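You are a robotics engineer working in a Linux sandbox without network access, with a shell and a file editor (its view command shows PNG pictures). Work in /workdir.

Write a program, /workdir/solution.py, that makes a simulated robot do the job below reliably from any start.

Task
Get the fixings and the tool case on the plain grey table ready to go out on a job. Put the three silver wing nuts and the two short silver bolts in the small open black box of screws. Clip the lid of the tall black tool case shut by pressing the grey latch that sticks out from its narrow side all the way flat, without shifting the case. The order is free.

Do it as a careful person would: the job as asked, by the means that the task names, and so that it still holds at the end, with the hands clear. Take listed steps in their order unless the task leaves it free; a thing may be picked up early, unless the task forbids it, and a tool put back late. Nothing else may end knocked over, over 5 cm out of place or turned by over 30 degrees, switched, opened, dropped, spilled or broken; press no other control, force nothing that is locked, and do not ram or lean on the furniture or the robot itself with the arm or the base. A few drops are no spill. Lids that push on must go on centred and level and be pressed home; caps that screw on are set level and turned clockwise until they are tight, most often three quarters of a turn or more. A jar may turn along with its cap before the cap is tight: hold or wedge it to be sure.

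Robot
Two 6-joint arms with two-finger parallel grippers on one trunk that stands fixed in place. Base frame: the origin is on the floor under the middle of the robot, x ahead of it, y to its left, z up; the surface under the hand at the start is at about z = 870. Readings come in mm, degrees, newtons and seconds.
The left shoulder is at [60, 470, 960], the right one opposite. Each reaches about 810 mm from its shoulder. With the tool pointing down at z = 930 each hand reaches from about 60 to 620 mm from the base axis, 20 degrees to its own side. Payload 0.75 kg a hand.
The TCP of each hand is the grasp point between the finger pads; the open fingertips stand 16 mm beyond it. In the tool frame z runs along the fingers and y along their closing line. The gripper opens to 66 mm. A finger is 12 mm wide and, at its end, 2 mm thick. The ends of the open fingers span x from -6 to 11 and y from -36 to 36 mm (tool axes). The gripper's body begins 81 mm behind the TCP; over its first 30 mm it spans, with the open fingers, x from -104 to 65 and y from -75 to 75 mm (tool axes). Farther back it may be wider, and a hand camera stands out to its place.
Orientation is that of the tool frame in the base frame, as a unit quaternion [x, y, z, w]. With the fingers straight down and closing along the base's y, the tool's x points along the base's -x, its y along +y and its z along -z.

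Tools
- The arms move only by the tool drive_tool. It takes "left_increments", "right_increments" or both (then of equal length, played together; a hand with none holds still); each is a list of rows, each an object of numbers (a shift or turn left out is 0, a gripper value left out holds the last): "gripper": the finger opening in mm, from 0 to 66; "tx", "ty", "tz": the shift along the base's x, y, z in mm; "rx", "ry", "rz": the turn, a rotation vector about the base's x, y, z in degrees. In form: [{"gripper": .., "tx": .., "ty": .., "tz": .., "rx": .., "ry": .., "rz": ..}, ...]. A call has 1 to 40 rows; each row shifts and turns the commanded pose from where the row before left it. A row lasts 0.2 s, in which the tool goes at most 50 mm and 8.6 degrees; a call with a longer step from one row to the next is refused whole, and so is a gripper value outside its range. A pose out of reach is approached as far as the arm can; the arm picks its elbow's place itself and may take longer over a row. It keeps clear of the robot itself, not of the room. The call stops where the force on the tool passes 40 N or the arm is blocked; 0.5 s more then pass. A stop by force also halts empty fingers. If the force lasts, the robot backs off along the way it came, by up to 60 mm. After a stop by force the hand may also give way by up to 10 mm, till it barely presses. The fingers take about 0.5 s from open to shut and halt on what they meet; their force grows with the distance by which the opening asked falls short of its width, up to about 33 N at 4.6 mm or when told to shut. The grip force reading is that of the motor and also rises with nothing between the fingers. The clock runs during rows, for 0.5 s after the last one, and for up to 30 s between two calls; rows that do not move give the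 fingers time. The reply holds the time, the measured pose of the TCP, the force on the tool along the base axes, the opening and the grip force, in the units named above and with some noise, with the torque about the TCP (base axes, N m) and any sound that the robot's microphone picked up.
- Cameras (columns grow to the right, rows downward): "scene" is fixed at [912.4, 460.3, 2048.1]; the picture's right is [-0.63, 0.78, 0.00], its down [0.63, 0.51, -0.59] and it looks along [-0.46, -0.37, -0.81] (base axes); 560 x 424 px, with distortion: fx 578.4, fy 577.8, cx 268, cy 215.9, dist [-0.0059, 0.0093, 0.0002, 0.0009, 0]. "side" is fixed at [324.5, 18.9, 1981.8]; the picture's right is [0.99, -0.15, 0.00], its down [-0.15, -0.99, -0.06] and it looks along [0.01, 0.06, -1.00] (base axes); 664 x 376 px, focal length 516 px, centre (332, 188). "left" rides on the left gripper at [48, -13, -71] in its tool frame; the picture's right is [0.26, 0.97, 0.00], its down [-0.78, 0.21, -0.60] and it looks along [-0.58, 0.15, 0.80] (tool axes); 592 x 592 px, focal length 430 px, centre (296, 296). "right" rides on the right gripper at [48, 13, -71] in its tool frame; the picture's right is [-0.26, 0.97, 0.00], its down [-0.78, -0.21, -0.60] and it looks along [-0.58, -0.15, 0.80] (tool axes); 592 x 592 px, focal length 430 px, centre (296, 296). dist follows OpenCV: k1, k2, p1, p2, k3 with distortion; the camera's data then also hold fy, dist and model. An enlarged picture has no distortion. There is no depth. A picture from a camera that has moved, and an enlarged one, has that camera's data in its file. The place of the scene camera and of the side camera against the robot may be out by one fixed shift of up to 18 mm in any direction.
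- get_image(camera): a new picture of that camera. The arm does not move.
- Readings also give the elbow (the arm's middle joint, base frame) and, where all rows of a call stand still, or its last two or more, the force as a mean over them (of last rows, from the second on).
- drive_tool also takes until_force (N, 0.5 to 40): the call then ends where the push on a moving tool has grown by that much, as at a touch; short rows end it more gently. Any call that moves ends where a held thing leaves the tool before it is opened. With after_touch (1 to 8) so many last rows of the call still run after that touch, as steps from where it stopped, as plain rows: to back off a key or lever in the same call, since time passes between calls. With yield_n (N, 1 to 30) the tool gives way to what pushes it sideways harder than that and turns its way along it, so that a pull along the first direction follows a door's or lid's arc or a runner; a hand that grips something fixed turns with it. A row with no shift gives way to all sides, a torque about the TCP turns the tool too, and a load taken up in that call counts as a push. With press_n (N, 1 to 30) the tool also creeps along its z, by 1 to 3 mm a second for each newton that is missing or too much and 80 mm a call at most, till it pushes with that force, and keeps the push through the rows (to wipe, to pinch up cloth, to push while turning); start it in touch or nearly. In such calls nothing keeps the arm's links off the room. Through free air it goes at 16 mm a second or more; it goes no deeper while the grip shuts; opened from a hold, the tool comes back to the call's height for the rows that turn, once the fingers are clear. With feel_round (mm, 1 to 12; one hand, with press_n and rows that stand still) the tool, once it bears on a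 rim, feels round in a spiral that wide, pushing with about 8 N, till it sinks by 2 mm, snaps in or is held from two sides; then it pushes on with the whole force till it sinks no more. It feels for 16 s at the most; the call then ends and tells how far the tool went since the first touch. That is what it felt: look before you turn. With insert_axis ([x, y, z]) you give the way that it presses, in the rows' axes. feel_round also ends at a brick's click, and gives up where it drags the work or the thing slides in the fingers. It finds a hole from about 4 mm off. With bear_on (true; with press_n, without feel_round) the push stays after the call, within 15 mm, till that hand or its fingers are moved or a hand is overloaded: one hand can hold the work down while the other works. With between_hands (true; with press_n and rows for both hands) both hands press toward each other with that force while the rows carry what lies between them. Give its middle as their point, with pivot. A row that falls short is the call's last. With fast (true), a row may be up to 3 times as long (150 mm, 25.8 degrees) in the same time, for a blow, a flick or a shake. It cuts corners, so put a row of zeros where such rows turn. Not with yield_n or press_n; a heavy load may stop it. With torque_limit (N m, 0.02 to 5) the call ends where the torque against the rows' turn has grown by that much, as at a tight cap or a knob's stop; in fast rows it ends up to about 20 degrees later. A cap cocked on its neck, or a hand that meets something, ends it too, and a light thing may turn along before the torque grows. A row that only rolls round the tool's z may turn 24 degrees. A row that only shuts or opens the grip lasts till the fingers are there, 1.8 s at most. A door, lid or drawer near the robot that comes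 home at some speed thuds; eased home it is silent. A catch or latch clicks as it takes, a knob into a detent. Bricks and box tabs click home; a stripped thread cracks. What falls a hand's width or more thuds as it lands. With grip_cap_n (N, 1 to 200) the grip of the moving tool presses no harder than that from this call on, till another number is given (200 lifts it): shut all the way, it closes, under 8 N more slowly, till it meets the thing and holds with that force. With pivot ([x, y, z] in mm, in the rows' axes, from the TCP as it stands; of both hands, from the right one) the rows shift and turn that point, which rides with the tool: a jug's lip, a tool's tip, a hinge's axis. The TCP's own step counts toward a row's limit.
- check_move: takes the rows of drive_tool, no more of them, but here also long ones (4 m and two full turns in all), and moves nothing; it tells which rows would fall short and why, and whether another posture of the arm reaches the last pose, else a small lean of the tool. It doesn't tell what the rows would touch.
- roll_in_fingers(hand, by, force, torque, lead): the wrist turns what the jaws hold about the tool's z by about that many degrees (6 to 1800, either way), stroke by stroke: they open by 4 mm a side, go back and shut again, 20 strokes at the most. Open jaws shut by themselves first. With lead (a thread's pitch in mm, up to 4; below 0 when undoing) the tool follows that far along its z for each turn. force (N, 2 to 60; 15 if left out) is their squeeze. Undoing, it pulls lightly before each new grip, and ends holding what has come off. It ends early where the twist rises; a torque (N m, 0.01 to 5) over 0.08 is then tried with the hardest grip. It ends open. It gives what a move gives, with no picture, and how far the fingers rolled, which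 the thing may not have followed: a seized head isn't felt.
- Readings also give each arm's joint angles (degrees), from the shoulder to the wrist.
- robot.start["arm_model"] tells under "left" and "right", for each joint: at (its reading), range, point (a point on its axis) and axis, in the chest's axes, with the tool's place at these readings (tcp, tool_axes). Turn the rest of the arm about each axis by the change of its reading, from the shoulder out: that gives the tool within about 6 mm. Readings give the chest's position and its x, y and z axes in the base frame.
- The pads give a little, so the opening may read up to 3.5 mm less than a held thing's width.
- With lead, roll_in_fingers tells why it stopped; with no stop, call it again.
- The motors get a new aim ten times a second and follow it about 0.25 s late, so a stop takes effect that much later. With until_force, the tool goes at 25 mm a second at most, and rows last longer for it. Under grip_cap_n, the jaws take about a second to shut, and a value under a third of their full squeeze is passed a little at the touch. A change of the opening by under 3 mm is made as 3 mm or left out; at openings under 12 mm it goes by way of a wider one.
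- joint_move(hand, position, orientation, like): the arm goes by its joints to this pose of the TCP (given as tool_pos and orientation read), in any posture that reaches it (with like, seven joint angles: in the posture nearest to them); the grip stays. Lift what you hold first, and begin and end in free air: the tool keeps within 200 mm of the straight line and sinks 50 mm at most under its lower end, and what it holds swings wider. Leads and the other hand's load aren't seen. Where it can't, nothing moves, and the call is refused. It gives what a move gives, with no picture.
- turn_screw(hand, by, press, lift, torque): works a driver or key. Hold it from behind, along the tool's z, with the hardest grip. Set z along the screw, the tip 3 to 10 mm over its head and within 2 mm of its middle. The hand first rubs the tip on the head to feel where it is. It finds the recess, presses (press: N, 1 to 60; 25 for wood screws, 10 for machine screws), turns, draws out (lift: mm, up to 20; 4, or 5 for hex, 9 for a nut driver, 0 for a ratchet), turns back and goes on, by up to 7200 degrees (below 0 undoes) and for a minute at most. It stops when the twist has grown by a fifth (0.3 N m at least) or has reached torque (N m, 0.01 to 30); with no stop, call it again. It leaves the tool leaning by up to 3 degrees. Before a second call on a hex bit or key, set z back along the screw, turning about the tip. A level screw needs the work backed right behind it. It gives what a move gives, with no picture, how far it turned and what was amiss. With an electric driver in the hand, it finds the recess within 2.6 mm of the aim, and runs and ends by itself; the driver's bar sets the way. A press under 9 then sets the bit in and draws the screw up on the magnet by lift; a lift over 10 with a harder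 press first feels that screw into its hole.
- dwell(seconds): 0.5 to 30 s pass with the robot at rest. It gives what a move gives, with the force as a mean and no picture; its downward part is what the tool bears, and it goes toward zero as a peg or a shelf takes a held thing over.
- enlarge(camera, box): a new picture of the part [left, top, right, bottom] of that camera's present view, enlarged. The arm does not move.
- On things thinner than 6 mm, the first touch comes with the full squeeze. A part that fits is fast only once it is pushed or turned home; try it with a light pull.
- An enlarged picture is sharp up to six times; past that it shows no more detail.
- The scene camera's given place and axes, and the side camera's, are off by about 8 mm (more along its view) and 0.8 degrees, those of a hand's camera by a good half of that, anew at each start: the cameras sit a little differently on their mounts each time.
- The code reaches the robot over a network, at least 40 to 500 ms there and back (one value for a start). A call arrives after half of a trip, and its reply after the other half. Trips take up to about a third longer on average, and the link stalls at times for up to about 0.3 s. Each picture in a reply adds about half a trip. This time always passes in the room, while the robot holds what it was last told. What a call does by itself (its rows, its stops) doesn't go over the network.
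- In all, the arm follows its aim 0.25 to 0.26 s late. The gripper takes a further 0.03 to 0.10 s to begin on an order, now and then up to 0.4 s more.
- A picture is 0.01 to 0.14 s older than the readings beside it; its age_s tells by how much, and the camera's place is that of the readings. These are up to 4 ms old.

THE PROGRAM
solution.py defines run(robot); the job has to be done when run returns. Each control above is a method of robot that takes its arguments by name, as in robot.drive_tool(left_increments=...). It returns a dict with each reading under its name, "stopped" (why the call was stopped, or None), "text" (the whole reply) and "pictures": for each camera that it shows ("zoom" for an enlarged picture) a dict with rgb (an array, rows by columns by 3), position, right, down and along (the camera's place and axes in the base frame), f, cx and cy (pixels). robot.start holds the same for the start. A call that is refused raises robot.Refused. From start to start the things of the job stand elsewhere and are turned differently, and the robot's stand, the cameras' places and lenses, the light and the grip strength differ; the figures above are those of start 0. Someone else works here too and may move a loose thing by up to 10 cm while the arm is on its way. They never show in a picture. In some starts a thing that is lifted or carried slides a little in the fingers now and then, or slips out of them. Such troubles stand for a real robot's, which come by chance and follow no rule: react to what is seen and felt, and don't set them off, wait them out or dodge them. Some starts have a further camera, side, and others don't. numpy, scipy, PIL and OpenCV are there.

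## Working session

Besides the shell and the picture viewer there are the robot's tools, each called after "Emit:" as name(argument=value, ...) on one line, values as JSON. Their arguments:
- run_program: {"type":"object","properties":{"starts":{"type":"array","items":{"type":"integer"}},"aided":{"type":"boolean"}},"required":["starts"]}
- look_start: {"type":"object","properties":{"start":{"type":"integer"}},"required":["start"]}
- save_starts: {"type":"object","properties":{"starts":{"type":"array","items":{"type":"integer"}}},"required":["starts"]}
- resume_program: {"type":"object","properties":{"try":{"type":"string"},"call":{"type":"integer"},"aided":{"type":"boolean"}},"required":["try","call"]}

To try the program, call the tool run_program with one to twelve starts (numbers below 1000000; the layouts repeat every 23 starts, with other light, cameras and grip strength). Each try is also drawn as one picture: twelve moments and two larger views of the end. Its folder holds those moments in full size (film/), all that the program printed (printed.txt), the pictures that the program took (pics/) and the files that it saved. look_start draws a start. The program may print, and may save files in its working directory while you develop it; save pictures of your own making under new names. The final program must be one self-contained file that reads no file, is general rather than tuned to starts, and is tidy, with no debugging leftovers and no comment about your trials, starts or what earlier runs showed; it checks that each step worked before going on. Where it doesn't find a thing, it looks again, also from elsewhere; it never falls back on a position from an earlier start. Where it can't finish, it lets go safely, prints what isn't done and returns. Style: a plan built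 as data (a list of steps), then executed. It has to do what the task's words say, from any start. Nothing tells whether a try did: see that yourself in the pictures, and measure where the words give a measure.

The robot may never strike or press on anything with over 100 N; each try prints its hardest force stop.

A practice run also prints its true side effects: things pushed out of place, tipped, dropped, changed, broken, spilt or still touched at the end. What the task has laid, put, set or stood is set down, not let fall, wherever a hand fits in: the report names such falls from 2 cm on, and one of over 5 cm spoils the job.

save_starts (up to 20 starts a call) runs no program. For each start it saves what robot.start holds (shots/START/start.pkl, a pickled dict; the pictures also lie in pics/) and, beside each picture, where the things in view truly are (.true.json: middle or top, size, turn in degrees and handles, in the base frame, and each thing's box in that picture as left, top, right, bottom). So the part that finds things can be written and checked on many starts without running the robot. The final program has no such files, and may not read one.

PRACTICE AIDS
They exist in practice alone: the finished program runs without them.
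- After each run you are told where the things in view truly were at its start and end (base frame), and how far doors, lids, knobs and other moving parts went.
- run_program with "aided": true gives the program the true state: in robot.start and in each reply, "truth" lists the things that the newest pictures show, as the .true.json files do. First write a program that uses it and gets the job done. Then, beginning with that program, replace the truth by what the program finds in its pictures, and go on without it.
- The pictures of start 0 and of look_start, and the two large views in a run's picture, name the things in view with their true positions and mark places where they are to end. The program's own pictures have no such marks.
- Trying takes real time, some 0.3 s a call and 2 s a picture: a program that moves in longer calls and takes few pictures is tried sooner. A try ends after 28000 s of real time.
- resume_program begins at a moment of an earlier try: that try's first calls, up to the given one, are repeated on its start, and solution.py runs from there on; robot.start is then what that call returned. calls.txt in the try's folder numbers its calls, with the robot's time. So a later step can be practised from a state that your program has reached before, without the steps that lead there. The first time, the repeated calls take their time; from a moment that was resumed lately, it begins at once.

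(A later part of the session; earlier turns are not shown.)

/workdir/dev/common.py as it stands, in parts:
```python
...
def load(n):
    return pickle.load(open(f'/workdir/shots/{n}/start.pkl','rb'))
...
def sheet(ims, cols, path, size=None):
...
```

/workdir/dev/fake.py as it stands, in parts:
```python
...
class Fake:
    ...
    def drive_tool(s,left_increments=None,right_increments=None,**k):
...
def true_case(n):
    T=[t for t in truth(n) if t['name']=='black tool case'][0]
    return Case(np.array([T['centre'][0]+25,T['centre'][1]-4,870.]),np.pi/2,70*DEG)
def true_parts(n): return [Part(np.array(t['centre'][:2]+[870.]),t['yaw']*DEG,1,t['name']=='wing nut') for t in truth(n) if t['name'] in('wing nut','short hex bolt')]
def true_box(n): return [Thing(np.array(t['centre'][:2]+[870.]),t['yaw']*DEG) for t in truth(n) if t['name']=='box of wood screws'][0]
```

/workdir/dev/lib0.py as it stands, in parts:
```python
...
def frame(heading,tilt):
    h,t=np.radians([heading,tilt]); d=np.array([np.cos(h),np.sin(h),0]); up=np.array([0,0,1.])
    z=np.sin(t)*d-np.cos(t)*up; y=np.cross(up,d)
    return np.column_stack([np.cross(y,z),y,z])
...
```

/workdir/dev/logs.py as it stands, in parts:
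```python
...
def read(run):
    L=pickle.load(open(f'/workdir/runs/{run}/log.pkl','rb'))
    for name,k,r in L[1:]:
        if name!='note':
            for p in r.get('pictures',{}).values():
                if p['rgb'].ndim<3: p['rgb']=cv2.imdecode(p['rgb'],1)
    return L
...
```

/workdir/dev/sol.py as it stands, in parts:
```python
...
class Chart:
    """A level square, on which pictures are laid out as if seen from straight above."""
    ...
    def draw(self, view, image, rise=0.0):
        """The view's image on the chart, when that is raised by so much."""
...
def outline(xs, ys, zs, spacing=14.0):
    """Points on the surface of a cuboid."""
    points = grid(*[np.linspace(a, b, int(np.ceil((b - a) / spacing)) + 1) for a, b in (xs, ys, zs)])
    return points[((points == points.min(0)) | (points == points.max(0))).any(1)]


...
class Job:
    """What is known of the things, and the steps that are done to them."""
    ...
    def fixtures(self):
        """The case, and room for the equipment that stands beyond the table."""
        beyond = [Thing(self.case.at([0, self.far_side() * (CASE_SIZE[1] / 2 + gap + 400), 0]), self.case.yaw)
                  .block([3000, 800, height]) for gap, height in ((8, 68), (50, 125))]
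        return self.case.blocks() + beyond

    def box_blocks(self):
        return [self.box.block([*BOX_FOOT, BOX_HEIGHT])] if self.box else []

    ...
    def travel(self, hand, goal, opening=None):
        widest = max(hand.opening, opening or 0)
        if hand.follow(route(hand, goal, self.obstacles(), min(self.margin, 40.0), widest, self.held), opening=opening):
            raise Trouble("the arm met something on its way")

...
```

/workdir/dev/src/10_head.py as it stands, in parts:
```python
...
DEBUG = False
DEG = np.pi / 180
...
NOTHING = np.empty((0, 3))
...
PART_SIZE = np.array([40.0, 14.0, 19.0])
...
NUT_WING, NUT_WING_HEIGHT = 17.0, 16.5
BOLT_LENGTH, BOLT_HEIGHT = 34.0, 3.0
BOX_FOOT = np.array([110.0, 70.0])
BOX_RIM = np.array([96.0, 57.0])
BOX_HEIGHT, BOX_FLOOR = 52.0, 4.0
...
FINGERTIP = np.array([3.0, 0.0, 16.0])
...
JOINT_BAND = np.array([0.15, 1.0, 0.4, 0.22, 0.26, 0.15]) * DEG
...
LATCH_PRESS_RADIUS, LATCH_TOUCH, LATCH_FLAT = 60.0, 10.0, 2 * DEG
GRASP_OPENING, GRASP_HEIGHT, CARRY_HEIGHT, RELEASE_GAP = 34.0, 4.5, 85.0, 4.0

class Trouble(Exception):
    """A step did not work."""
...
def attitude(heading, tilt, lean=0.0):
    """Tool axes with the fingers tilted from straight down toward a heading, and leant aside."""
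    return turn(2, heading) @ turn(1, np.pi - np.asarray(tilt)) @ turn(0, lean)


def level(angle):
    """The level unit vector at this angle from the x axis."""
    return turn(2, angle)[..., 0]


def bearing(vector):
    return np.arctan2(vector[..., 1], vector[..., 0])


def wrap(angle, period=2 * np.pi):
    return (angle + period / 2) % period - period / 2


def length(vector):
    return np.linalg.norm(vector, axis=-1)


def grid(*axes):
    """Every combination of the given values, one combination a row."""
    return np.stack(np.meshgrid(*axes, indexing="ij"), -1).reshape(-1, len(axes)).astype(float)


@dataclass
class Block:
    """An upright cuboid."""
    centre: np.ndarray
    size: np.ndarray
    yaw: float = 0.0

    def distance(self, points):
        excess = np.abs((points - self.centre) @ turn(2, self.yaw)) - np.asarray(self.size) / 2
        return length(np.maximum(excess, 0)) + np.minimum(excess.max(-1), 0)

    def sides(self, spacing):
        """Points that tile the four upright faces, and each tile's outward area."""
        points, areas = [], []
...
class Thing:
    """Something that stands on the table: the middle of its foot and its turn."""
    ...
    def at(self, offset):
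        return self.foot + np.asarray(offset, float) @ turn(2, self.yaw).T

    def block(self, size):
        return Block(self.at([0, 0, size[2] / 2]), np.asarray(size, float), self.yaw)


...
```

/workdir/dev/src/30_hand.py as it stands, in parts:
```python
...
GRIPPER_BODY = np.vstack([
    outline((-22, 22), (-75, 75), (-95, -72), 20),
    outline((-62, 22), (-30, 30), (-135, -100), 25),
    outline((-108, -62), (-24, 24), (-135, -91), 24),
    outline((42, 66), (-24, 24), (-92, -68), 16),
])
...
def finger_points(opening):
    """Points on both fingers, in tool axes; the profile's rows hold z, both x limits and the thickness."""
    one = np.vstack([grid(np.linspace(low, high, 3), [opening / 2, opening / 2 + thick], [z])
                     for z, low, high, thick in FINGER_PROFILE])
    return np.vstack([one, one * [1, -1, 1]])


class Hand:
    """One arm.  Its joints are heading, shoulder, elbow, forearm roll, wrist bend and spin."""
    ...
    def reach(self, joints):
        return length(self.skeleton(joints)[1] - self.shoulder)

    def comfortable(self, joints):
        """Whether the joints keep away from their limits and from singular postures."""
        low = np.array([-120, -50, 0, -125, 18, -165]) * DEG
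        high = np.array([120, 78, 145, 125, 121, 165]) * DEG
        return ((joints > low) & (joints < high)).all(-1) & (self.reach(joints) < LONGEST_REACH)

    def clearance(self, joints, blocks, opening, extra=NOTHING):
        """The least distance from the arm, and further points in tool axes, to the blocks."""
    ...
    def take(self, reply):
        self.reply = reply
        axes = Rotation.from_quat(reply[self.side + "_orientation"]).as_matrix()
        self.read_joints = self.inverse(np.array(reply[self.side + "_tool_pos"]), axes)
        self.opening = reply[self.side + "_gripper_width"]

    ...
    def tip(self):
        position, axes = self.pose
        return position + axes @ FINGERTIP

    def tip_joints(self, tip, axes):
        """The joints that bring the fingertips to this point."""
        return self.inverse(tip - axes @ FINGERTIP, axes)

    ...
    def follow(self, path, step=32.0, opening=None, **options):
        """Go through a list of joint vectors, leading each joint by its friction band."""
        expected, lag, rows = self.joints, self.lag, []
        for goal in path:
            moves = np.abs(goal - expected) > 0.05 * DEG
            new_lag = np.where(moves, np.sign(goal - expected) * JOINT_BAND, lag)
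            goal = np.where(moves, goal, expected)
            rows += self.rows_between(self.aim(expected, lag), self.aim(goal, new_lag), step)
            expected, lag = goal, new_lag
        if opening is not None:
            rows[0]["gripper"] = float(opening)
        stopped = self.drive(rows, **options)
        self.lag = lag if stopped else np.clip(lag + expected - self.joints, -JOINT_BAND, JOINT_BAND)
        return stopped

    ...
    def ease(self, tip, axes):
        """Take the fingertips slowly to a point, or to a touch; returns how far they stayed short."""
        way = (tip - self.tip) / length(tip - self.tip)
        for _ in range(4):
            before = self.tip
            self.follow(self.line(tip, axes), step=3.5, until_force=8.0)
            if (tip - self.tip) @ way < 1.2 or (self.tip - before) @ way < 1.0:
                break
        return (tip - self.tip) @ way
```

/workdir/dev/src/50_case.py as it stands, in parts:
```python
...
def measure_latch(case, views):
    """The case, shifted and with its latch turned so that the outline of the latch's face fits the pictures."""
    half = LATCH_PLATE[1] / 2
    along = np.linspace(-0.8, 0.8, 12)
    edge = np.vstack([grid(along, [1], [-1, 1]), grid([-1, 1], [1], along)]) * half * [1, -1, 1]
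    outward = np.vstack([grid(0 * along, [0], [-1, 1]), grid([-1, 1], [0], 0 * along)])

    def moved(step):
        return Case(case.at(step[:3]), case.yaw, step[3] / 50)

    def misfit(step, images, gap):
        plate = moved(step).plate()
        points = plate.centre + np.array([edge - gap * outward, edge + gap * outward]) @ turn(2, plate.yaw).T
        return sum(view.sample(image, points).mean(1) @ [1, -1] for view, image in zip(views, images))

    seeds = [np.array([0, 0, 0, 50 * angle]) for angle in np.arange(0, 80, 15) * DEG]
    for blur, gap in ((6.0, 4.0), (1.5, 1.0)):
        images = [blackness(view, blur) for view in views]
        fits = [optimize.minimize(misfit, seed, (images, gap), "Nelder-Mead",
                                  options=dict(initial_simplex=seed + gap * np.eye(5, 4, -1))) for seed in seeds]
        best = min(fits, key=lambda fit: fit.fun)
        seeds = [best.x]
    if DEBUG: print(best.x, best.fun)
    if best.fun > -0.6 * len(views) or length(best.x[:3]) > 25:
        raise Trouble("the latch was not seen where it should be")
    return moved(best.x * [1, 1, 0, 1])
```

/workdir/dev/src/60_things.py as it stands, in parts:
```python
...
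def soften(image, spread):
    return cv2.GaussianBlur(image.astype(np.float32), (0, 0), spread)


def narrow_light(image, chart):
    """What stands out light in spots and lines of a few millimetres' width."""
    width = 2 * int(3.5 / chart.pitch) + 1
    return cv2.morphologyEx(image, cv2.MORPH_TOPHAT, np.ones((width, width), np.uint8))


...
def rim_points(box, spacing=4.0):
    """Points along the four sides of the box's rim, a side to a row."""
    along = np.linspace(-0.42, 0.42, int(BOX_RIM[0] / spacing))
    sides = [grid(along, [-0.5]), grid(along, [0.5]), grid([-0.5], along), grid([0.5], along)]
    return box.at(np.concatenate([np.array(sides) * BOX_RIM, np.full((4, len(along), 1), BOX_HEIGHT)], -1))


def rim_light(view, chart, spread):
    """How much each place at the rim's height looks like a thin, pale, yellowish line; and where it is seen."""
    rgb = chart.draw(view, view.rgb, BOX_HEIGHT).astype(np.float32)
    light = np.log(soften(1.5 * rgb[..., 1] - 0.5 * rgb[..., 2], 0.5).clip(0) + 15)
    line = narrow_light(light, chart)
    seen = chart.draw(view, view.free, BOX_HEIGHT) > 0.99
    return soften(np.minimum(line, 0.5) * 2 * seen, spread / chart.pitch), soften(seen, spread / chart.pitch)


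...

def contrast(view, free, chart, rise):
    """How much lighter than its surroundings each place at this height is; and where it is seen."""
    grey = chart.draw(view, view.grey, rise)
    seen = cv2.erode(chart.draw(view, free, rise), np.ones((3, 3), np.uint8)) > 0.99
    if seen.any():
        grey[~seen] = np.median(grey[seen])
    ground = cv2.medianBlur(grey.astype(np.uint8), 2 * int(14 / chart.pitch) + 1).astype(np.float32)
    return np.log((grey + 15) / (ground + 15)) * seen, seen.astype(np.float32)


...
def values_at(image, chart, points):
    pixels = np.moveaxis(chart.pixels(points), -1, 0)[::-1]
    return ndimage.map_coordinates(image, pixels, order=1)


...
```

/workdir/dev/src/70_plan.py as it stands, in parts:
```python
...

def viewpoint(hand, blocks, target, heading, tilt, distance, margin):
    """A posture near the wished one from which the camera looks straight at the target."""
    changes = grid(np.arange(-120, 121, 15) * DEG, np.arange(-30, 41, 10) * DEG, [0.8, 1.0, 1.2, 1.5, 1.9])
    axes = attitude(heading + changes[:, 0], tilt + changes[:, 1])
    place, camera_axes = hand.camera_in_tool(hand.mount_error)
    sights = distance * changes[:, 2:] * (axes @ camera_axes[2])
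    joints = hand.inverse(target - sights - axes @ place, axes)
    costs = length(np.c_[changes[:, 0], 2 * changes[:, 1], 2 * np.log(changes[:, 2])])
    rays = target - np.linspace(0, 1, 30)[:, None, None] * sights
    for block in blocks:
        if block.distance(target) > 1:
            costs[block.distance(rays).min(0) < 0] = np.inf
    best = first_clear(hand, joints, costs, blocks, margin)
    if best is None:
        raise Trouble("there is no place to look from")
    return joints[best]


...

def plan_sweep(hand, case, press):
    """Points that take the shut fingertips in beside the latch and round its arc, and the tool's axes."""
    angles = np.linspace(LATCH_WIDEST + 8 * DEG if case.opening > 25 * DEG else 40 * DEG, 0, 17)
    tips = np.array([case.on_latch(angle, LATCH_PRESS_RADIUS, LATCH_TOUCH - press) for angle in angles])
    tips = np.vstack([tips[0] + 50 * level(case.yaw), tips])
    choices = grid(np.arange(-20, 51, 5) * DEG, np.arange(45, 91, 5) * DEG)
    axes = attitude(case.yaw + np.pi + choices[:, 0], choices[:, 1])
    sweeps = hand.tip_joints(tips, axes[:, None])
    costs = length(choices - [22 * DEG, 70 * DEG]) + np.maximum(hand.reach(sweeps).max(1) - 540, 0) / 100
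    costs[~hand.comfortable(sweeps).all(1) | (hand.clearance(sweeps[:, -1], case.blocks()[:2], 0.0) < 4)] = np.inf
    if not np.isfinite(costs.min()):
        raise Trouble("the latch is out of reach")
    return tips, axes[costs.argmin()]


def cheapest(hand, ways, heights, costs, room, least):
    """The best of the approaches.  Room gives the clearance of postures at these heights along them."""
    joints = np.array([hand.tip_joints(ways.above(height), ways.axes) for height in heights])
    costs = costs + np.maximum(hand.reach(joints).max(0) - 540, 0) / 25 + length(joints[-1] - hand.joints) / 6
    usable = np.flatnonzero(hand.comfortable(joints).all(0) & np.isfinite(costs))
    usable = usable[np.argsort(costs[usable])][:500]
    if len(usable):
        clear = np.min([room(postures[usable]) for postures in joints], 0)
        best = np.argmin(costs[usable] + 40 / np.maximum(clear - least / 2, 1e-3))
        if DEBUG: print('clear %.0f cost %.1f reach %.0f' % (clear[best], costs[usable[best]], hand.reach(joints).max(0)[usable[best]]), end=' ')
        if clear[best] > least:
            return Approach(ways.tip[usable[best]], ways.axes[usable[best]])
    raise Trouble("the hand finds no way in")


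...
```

View /workdir/view/a.png

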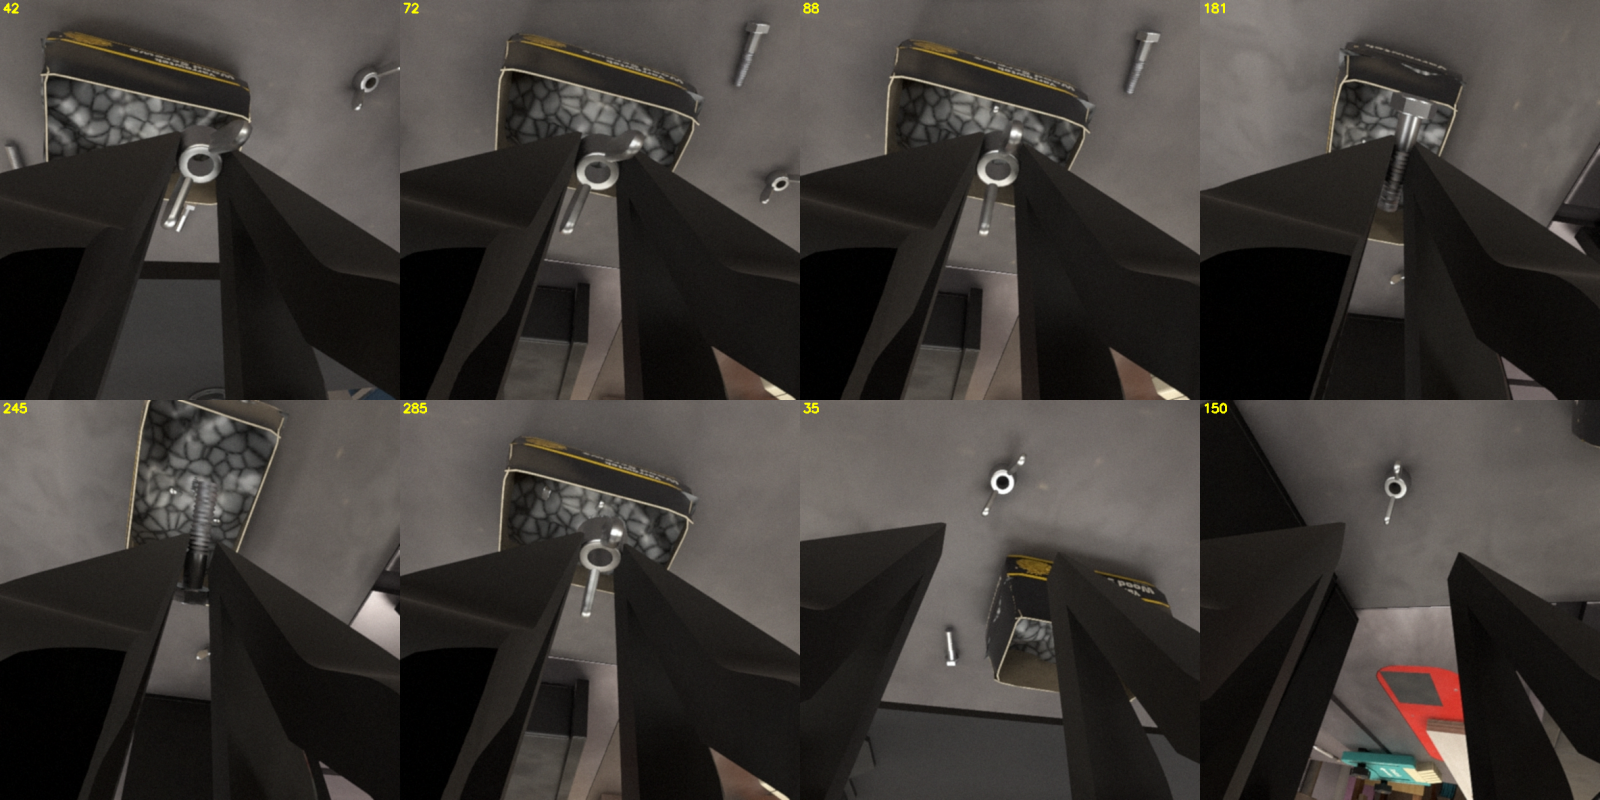

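```bash
cd /workdir/dev
python3 - <<'E'
import re
def sub(f,a,b,n=1):
    s=open('src/'+f).read(); assert s.count(a)>=1,(f,a); open('src/'+f,'w').write(s.replace(a,b,n))
def between(f,a,b,new):
    s=open('src/'+f).read(); i=s.index(a); j=s.index(b,i) if b else len(s); open('src/'+f,'w').write(s[:i]+new+s[j:])
sub('10_head.py','BOLT_LENGTH, BOLT_HEIGHT = 34.0, 3.0','BOLT_HEIGHT = 3.0')
sub('10_head.py','GRASP_OPENING, GRASP_HEIGHT, CARRY_HEIGHT, RELEASE_GAP = 34.0, 4.5, 85.0, 4.0',
 'CROSSWISE_OPENING, LENGTHWISE_OPENING, EMPTY_OPENING = 36.0, 52.0, 0.6\nGRASP_HEIGHT, CARRY_HEIGHT, TOUCH_FORCE = 4.5, 85.0, 24.0')
sub('30_hand.py','until_force=8.0','until_force=TOUCH_FORCE')
sub('30_hand.py','self.lag = lag if stopped else np.clip(lag + expected - self.joints, -JOINT_BAND, JOINT_BAND)','self.lag = np.zeros(6) if stopped else np.clip(lag + expected - self.joints, -JOINT_BAND, JOINT_BAND)')
sub('50_case.py','''    if best.fun > -0.6 * len(views) or length(best.x[:3]) > 25:
        raise Trouble("the latch was not seen where it should be")
    return moved(best.x * [1, 1, 0, 1])''','''    return moved(best.x * [1, 1, 0, 1]) if best.fun < -0.6 * len(views) and length(best.x[:3]) < 25 else None''')
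sub('50_case.py','''"""The case, shifted and with its latch turned so that the outline of the latch's face fits the pictures."""''','''"""The case, shifted and with its latch turned so that the latch's face fits the pictures; or None."""''')
between('60_things.py','def rim_light','def contrast','''def rim_light(views, chart):
    """How much each place at the rim's height looks like a thin, pale, yellowish line; and where it is seen."""
    lights = sightings = 0
    for view in views:
        rgb = chart.draw(view, view.rgb, BOX_HEIGHT).astype(np.float32)
        line = narrow_light(np.log(soften(1.5 * rgb[..., 1] - 0.5 * rgb[..., 2], 0.5).clip(0) + 15), chart)
        seen = chart.draw(view, view.free, BOX_HEIGHT) > 0.99
        lights += soften(np.minimum(line, 0.5) * 2 * seen, 1 / chart.pitch)
        sightings += soften(seen, 1 / chart.pitch)
    return lights / np.maximum(sightings, 1) - 0.12 * np.minimum(sightings, 1), np.minimum(sightings, 1)


def refine_box(box, views):
    """The box fitted to the part of its rim that the views show; None if it does not stand about there."""
    chart = Chart(box.foot, 75, 0.7)
    light, seen = rim_light(views, chart)

    def moved(step):
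        return Thing(box.at([step[0], step[1], 0]), box.yaw + step[2] / 50)

    def misfit(step):
        return -values_at(light, chart, rim_points(moved(step))).mean()

    step = min(grid(np.arange(-6, 7, 1.5), np.arange(-6, 7, 1.5), [-2, 0, 2]), key=misfit)
    step = optimize.minimize(misfit, step, method="Nelder-Mead",
                             options=dict(initial_simplex=step + np.eye(4, 3, -1), xatol=0.1)).x
    shine, shown = (values_at(image, chart, rim_points(moved(step))).mean(1) for image in (light, seen))
    if DEBUG: print('box', step, (shine / np.maximum(shown, 0.25) * 100), shown * 100)
    sides = (shine > 0.1 * np.maximum(shown, 0.25)).reshape(2, 2)
    return moved(step) if sides.any(1).all() and sides.sum() >= min((shown > 0.25).sum(), 3) else None


def find_box(views, chart):
    """The box, found by its pale rim anywhere on the chart, or None."""
    light, size = rim_light(views, chart)[0], 2 * int(BOX_RIM[0] * 0.6 / chart.pitch) + 1
    fits = []
    for yaw in np.arange(0, 180, 3) * DEG:
        sides = []
        for side in rim_points(Thing(np.zeros(3), yaw), 2.0):
            kernel = np.zeros((size, size), np.float32)
            columns, rows = np.round(side[:, :2] / chart.pitch + size // 2).astype(int).T
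            np.add.at(kernel, (rows, columns), 1 / len(side))
            sides.append(cv2.filter2D(light, -1, kernel, borderType=cv2.BORDER_CONSTANT))
        scores = np.sort(sides, 0)[:3].mean(0)
        fits.append((scores.max(), Thing(chart.at(np.unravel_index(scores.argmax(), scores.shape)[::-1]), yaw)))
    return refine_box(max(fits, key=lambda fit: fit[0])[1], views)


''')
sub('70_plan.py','''def viewpoint(hand, blocks, target, heading, tilt, distance, margin):
    """A posture near the wished one from which the camera looks straight at the target."""''','''def viewpoint(hand, blocks, target, heading, tilt, distance, margin, over_fingers):
    """A posture near the wished one that has the target in the picture's middle, or over the fingers."""''')
sub('70_plan.py','''    sights = distance * changes[:, 2:] * (axes @ camera_axes[2])''','''    sights = distance * changes[:, 2:] * (axes @ ([0, -0.42 * over_fingers, 1] @ camera_axes))''')
between('70_plan.py','@dataclass\nclass Approach','def plan_sweep','''@dataclass
class Approach:
    """A straight way in along the tool's axis, which ends with the fingertips at a point."""
    tip: np.ndarray
    axes: np.ndarray
    opening: float

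    def above(self, height):
        """The point on the way in that lies this much higher than its end."""
        return self.tip + height * self.axes[..., 2] / self.axes[..., 2, 2:]


''')
between('70_plan.py','def cheapest',None,'''def cheapest(hand, ways, costs, blocks, least, held=NOTHING):
    """Of many approaches, the one that best combines a low cost with room to the blocks; or None."""
    joints = np.array([hand.tip_joints(ways.above(height), ways.axes) for height in (0.0, 32.0, CARRY_HEIGHT)])
    costs = costs + np.maximum(hand.reach(joints).max(0) - 540, 0) / 25 + length(joints[-1] - hand.joints) / 10
    usable = np.flatnonzero(hand.comfortable(joints).all(0) & np.isfinite(costs))
    usable = usable[np.argsort(costs[usable])]
    best, lowest = None, np.inf
    for first in range(0, len(usable), 200):
        batch = usable[first:first + 200]
        if costs[batch[0]] + 4 > lowest:
            break
        clear = hand.clearance(joints[:, batch], blocks, ways.opening, held).min(0)
        totals = np.where(clear > least, costs[batch] + 30 / np.clip(clear - least / 2, 0.1, 25), np.inf)
        if totals.min() < lowest:
            best, lowest = batch[totals.argmin()], totals.min()
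            if DEBUG: info = 'clear %.0f cost %.1f reach %.0f' % (clear[totals.argmin()], costs[best], hand.reach(joints).max(0)[best])
    if DEBUG and best is not None: print(info, first, end=' ')
    return None if best is None else Approach(ways.tip[best], ways.axes[best], ways.opening)


def plan_grasp(hand, part, blocks):
    """An approach that ends with the open fingers on the table, at the part's sides or else at its ends."""
    crosswise = (0, CROSSWISE_OPENING, GRASP_HEIGHT, *((40, 24) if part.upright_nut else (20, 8)))
    lengthwise = (90, LENGTHWISE_OPENING, 10.0 if part.upright_nut else GRASP_HEIGHT, 20, 8)
    for facing, opening, height, widest_skew, widest_lean in (crosswise, lengthwise):
        flip, skew, tilt, lean = DEG * grid([facing, facing + 180], np.arange(-widest_skew, widest_skew + 1, 10),
                                            np.arange(-44, 49, 4), np.arange(-widest_lean, widest_lean + 1, 8)).T
        axes = attitude(part.yaw + flip + skew, tilt, lean)
        lowest = ((finger_points(opening) - FINGERTIP) @ axes[:, 2].T).min(0)
        tips = Approach(part.at([0, 0, height]), axes, opening).above(-lowest[:, None] - height)
        costs = 3 * (skew / DEG / widest_skew) ** 2 + (tilt / DEG / 25) ** 2 + 5 * np.abs(lean / DEG / widest_lean)
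        costs[((GRIPPER_BODY - FINGERTIP) @ axes[:, 2].T).min(0) - lowest < 8] = np.inf
        grasp = cheapest(hand, Approach(tips, axes, opening), costs, blocks, 4.0)
        if grasp:
            return grasp
    raise Trouble("the hand finds no way to the part")


def held_points(grasp, part):
    """The corners of the gripped part in the tool's frame."""
    return (part.at(grid([-21, 21], [-5, 5], [0, 15])) - grasp.tip) @ grasp.axes + FINGERTIP


def plan_release(hand, box, held, opening, slot, blocks):
    """An approach that ends with the held part just over the floor of the box, near a place along it."""
    heading, skew, tilt, lean, along, gap = grid(np.arange(0, 360, 90), [-12, 0, 12], np.arange(-25, 26, 5),
                                                 np.arange(-21, 22, 7), [-16, 0, 16], [5, 13, 22]).T
    axes = attitude(box.yaw + (heading + skew) * DEG, tilt * DEG, lean * DEG)
    mouths = box.at(np.c_[along, np.zeros_like(along), np.full_like(along, BOX_HEIGHT - 6)])
    lowest = ((np.vstack([held, finger_points(opening)]) - FINGERTIP) @ axes[:, 2].T).min(0)
    tips = Approach(mouths, axes, opening).above((BOX_FLOOR + gap - lowest - BOX_HEIGHT + 6)[:, None])
    costs = (skew / 10) ** 2 + (tilt / 20) ** 2 + (lean / 15) ** 2 + np.abs(along - slot) / 8 + ((gap - 5) / 4) ** 2
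    walls = [Block(box.at(np.r_[side * (BOX_RIM / 2 + 20), BOX_HEIGHT / 2]),
                   np.r_[np.where(side, 40, BOX_RIM + 80), BOX_HEIGHT + 8], box.yaw)
             for side in np.array([[1, 0], [-1, 0], [0, 1], [0, -1]])]
    release = cheapest(hand, Approach(tips, axes, opening), costs, walls + blocks, 1.0, held)
    if release is None:
        raise Trouble("the hand finds no way into the box")
    return release
''')
E
python3 build.py; cat > t_plan.py <<'E'
from fake import *
import time,sys
np.set_printoptions(precision=0,suppress=True,linewidth=200)
def ang(a): return 'h%4.0f t%3.0f l%3.0f'%(bearing(a[:,1])/DEG-90,wrap(np.arctan2(-a[2,0],-(a[2,2]**2+a[2,1]**2)**.5)*-1+np.pi)/DEG,np.arctan2(a[2,1],-a[2,2])/DEG)
for n in [int(a) for a in sys.argv[1:]] or range(23):
    f=Fake(n); j=Job(f); j.hand=h=Hand(f,'left'); j.case=true_case(n); j.box=true_box(n); j.margin=25; P=true_parts(n); t0=time.time()
    for p in P:
        if not p.upright_nut: p.yaw=(10 if p.foot[1]-j.case.foot[1]<400 else -8)*DEG
    tips,a=plan_sweep(h,j.case,0.5); j.case.opening=0.; out=[]; sol.DEBUG=len(sys.argv)>1
    box=j.box
    walls = [Block(box.at(np.r_[side * (BOX_RIM / 2 + 20), BOX_HEIGHT / 2]), np.r_[np.where(side, 40, BOX_RIM + 80), BOX_HEIGHT + 8], box.yaw) for side in np.array([[1, 0], [-1, 0], [0, 1], [0, -1]])]
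    rel=[]
    for k,p in enumerate(P):
        bl=j.fixtures()+j.box_blocks()+[o.block(PART_SIZE) for o in P if o is not p]
        try:
            g=plan_grasp(h,p,bl); q=h.tip_joints(g.tip,g.axes); c=h.clearance(q,bl,g.opening); j.held=NOTHING; j.travel(h,h.tip_joints(g.above(85),g.axes),g.opening)
            j.held=held_points(g,p); op=50. if g.opening>45 else 22. if p.upright_nut else 17.; f.drive_tool(left_increments=[{'gripper':op-10}]); h.take(f.r)
            r=plan_release(h,j.box,j.held,op,16*(k%3-1),j.fixtures()); j.travel(h,h.tip_joints(r.above(85),r.axes))
            sk=wrap(bearing(g.axes[:,1])-np.pi/2-p.yaw,np.pi)/DEG
            if c<12 or abs(sk)>22 or h.reach(q)>570 or abs(g.axes[2,1])>0.1: out.append('[%d %s sk%.0f c%.0f r%.0f]'%(k,ang(g.axes),sk,c,h.reach(q)))
            cr=min(h.clearance(h.tip_joints(r.above(z),r.axes),walls,op,j.held) for z in (0,10,20,32,45)); gap=(r.tip+(j.held-FINGERTIP)@r.axes.T)[:,2].min()-874
            rel.append('%.0f/%.0f/%.0f'%(cr,gap,(r.above(40)-box.foot)@level(box.yaw)))
        except Trouble as e: out.append('[%d FAIL %s]'%(k,e))
        if sol.DEBUG: print()
    print(n,'%.0fs'%(time.time()-t0),*out,'| rel',*rel)
E
python3 t_plan.py
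```

```text
0 3s | rel 5/6/-15 5/5/0 5/5/16 5/5/-16 6/5/0
1 3s | rel 5/5/-16 5/5/-1 6/5/16 5/5/-17 5/5/0
2 3s | rel 5/5/-15 5/5/0 4/5/15 5/5/-16 5/5/0
3 2s [0 h  50 t -8 l-16 sk2 c23 r535] [2 FAIL the hand finds no way to the part] | rel 6/5/-13 5/6/2 5/5/-14 5/6/2
4 2s [2 h-187 t-28 l  0 sk-10 c41 r573] | rel 5/7/-13 5/5/3 4/5/20 5/6/-13 5/5/4
5 3s | rel 4/6/-15 5/5/0 5/5/16 5/5/-16 5/5/0
6 3s | rel 5/5/-15 5/5/-1 5/5/13 5/5/-17 5/5/-1
7 2s [2 h -44 t 24 l-16 sk-7 c12 r584] | rel 5/5/-15 5/5/0 5/5/12 5/5/-16 5/5/0
8 3s [1 h-108 t -4 l  8 sk-1 c24 r519] [2 h -20 t 28 l  0 sk-30 c20 r551] | rel 4/5/-16 5/5/-1 7/5/11 5/5/-17 5/5/-2
9 2s | rel 5/8/-13 4/6/3 4/5/20 4/7/-13 5/7/3
10 2s | rel 5/5/-15 5/5/2 5/5/16 4/6/-15 5/5/1
11 2s | rel 6/5/-16 5/6/-2 5/5/15 5/5/-20 4/5/-2
12 2s [2 h-121 t  0 l 24 sk10 c19 r576] | rel 5/6/-14 5/5/3 5/5/18 5/5/-14 5/5/6
13 2s | rel 5/5/-16 5/5/0 5/5/16 5/5/-16 6/5/0
14 3s [0 h-227 t-32 l  0 sk20 c9 r425] [2 h-261 t -4 l -8 sk1 c12 r505] | rel 5/5/-13 4/5/0 4/5/15 5/5/-16 5/5/0
15 2s [1 h -91 t  4 l 16 sk1 c10 r527] | rel 4/5/-16 7/5/-1 5/5/13 5/5/-17 5/6/-2
16 2s [1 h-141 t-16 l 16 sk-35 c11 r542] [2 h   1 t 16 l  0 sk10 c7 r574] | rel 5/5/-16 6/5/2 5/5/17 6/5/-15 5/5/1
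17 2s | rel 5/5/-15 5/5/0 5/5/14 5/5/-16 5/5/-1
18 2s [2 h-150 t-12 l 24 sk-15 c19 r572] | rel 4/5/-16 6/5/0 5/5/12 4/6/-17 5/5/-1
19 4s | rel 3/13/-6 3/13/-6 1/13/16 3/14/-16 3/14/-0
20 6s [1 h  87 t  0 l -8 sk0 c18 r524] [2 h -17 t 20 l  0 sk0 c11 r529] | rel 3/5/-15 3/5/0 4/13/16 4/14/-16 4/14/0
21 3s [2 h  44 t 16 l-24 sk-17 c22 r542] | rel 5/5/-16 5/6/-1 5/5/14 5/5/-16 5/5/0
22 3s [2 h -36 t 20 l-24 sk-19 c12 r538] | rel 5/6/-15 6/5/0 5/5/16 5/5/-16 5/5/0
```

```bash
cd /workdir/dev; cat > t_one.py <<'E'
from fake import *
np.set_printoptions(precision=0,suppress=True,linewidth=200)
n=3
f=Fake(n); j=Job(f); j.hand=h=Hand(f,'left'); j.case=true_case(n); j.box=true_box(n); P=true_parts(n); j.case.opening=0.; p=P[2]
sol.GRIPPER_BODY=GB=np.vstack([outline((-22, 22), (-75, 75), (-95, -72), 12),outline((-62, 22), (-30, 30), (-135, -100), 25),outline((-108, -62), (-24, 24), (-135, -91), 24),outline((42, 66), (-25, 0), (-92, -68), 12)])
bl=j.fixtures()+j.box_blocks()
hd,tilt,lean=DEG*grid(np.arange(-180,180,5),np.arange(-48,61,3),np.arange(-40,41,4)).T
axes=attitude(hd,tilt,lean)
for opening in (36,50):
    lowest=((finger_points(opening)-FINGERTIP)@axes[:,2].T).min(0)
    tips=Approach(p.at([0,0,5]),axes,opening).above(-lowest[:,None]-5)
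    q=h.tip_joints(tips,axes); r=h.reach(q); body=((GB-FINGERTIP)@axes[:,2].T).min(0)-lowest
    sol.LONGEST_REACH=600
    ok=np.flatnonzero(h.comfortable(q)&(body>6)); c=np.concatenate([h.clearance(q[b],bl,opening) for b in np.array_split(ok,20)])
    for R in (586,593,600):
      for L in (9,17,25,41):
        m=(r[ok]<R)&(np.abs(lean[ok])<L*DEG); 
        i=np.flatnonzero(m)[c[m].argmax()]; k=ok[i]
        print(opening,R,L,'clear %.0f h%.0f t%.0f l%.0f skew %.0f reach %.0f body %.0f'%(c[i],hd[k]/DEG,tilt[k]/DEG,lean[k]/DEG,wrap(bearing(axes[k][:,1])-np.pi/2-p.yaw,np.pi)/DEG,r[k],body[k]))
E
python3 t_one.py
```

```text
36 586 9 clear 3 h-35 t36 l-4 skew -83 reach 585 body 34
36 586 17 clear 3 h-35 t36 l-4 skew -83 reach 585 body 34
36 586 25 clear 3 h-35 t36 l-4 skew -83 reach 585 body 34
36 586 41 clear 8 h115 t-33 l40 skew 90 reach 577 body 9
36 593 9 clear 3 h-35 t36 l-4 skew -83 reach 585 body 34
36 593 17 clear 4 h-5 t33 l12 skew -62 reach 589 body 41
36 593 25 clear 6 h85 t-18 l24 skew 43 reach 590 body 49
36 593 41 clear 9 h85 t-9 l36 skew 41 reach 589 body 35
36 600 9 clear 4 h-30 t33 l0 skew -80 reach 593 body 39
36 600 17 clear 5 h135 t-30 l12 skew -89 reach 598 body 37
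36 600 25 clear 8 h85 t-15 l24 skew 42 reach 599 body 51
36 600 41 clear 12 h90 t-12 l32 skew 47 reach 595 body 41
50 586 9 clear -1 h-40 t36 l-8 skew -85 reach 584 body 34
50 586 17 clear 1 h130 t-33 l16 skew 89 reach 584 body 30
50 586 25 clear 5 h125 t-36 l24 skew 90 reach 573 body 18
50 586 41 clear 12 h115 t-30 l36 skew 85 reach 580 body 24
50 593 9 clear -1 h-35 t36 l-8 skew -80 reach 590 body 34
50 593 17 clear 3 h135 t-33 l16 skew -86 reach 591 body 30
50 593 25 clear 7 h90 t-18 l24 skew 48 reach 592 body 52
50 593 41 clear 12 h90 t-12 l36 skew 49 reach 587 body 38
50 600 9 clear 1 h135 t-30 l8 skew 89 reach 594 body 40
50 600 17 clear 5 h-30 t24 l16 skew -87 reach 600 body 57
50 600 25 clear 10 h95 t-18 l24 skew 53 reach 596 body 52
50 600 41 clear 13 h95 t-15 l28 skew 53 reach 598 body 48
```

```bash
cd /workdir/dev; python3 - <<'E'
s=open('t_one.py').read()
s=s.replace("(-75, 75), (-95, -72)","(-75, 75), (-100, -80)").replace("bl=j.fixtures()+j.box_blocks()","bl=j.fixtures()+[j.box.block([110,70,25]),j.box.block([102,63,52])]").replace("for opening in (36,50)","for opening in (50,)")
s=s.replace("r[k],body[k]))","r[k],body[k]),[int(h.clearance(q[k],[b],opening)) for b in bl])")
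open('t_one.py','w').write(s)
E
python3 t_one.py; python3 - <<'E'
import sys; sys.path.insert(0,'/workdir/dev')
from common import *
ims=[]
for n,box in ((3,(330,150,480,300)),(13,(330,150,480,300))):
    d=load(n); print(n,d['pictures'].keys(),d['right_tool_pos'],d['left_tool_pos'])
d=load(3); ims=[d['pictures'][c]['rgb'] for c in ('scene','left','right')]
sheet(ims,3,'/workdir/view/a.png',(600,600))
E
```

```text
50 586 9 clear 2 h-35 t36 l-4 skew -83 reach 584 body 34 [9, 235, 4, 64, 99, 11, 2]
50 586 17 clear 3 h-45 t36 l-12 skew -88 reach 582 body 33 [3, 231, 4, 65, 107, 12, 2]
50 586 25 clear 9 h125 t-33 l24 skew 89 reach 583 body 26 [9, 265, 41, 69, 111, 19, 8]
50 586 41 clear 15 h115 t-30 l40 skew 88 reach 583 body 20 [15, 278, 47, 80, 122, 30, 15]
50 593 9 clear 3 h-25 t36 l0 skew -75 reach 589 body 34 [3, 239, 10, 66, 94, 12, 2]
50 593 17 clear 5 h135 t-33 l16 skew -86 reach 591 body 30 [4, 257, 39, 67, 109, 23, 5]
50 593 25 clear 10 h90 t-18 l24 skew 48 reach 592 body 59 [23, 255, 31, 61, 98, 19, 9]
50 593 41 clear 15 h115 t-30 l40 skew 88 reach 583 body 20 [15, 278, 47, 80, 122, 30, 15]
50 600 9 clear 4 h-30 t33 l0 skew -80 reach 593 body 39 [7, 238, 7, 64, 86, 14, 3]
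50 600 17 clear 8 h130 t-30 l16 skew 88 reach 594 body 37 [9, 252, 37, 64, 106, 24, 8]
50 600 25 clear 10 h95 t-18 l24 skew 53 reach 596 body 59 [20, 250, 30, 61, 101, 21, 9]
50 600 41 clear 15 h115 t-30 l40 skew 88 reach 583 body 20 [15, 278, 47, 80, 122, 30, 15]
3 dict_keys(['scene', 'right', 'left', 'side']) [268.2, -110.8, 1176.4] [257.5, 133.2, 1177.0]
13 dict_keys(['scene', 'right', 'left', 'side']) [271.7, -101.3, 1176.6] [266.5, 117.0, 1176.3]
```

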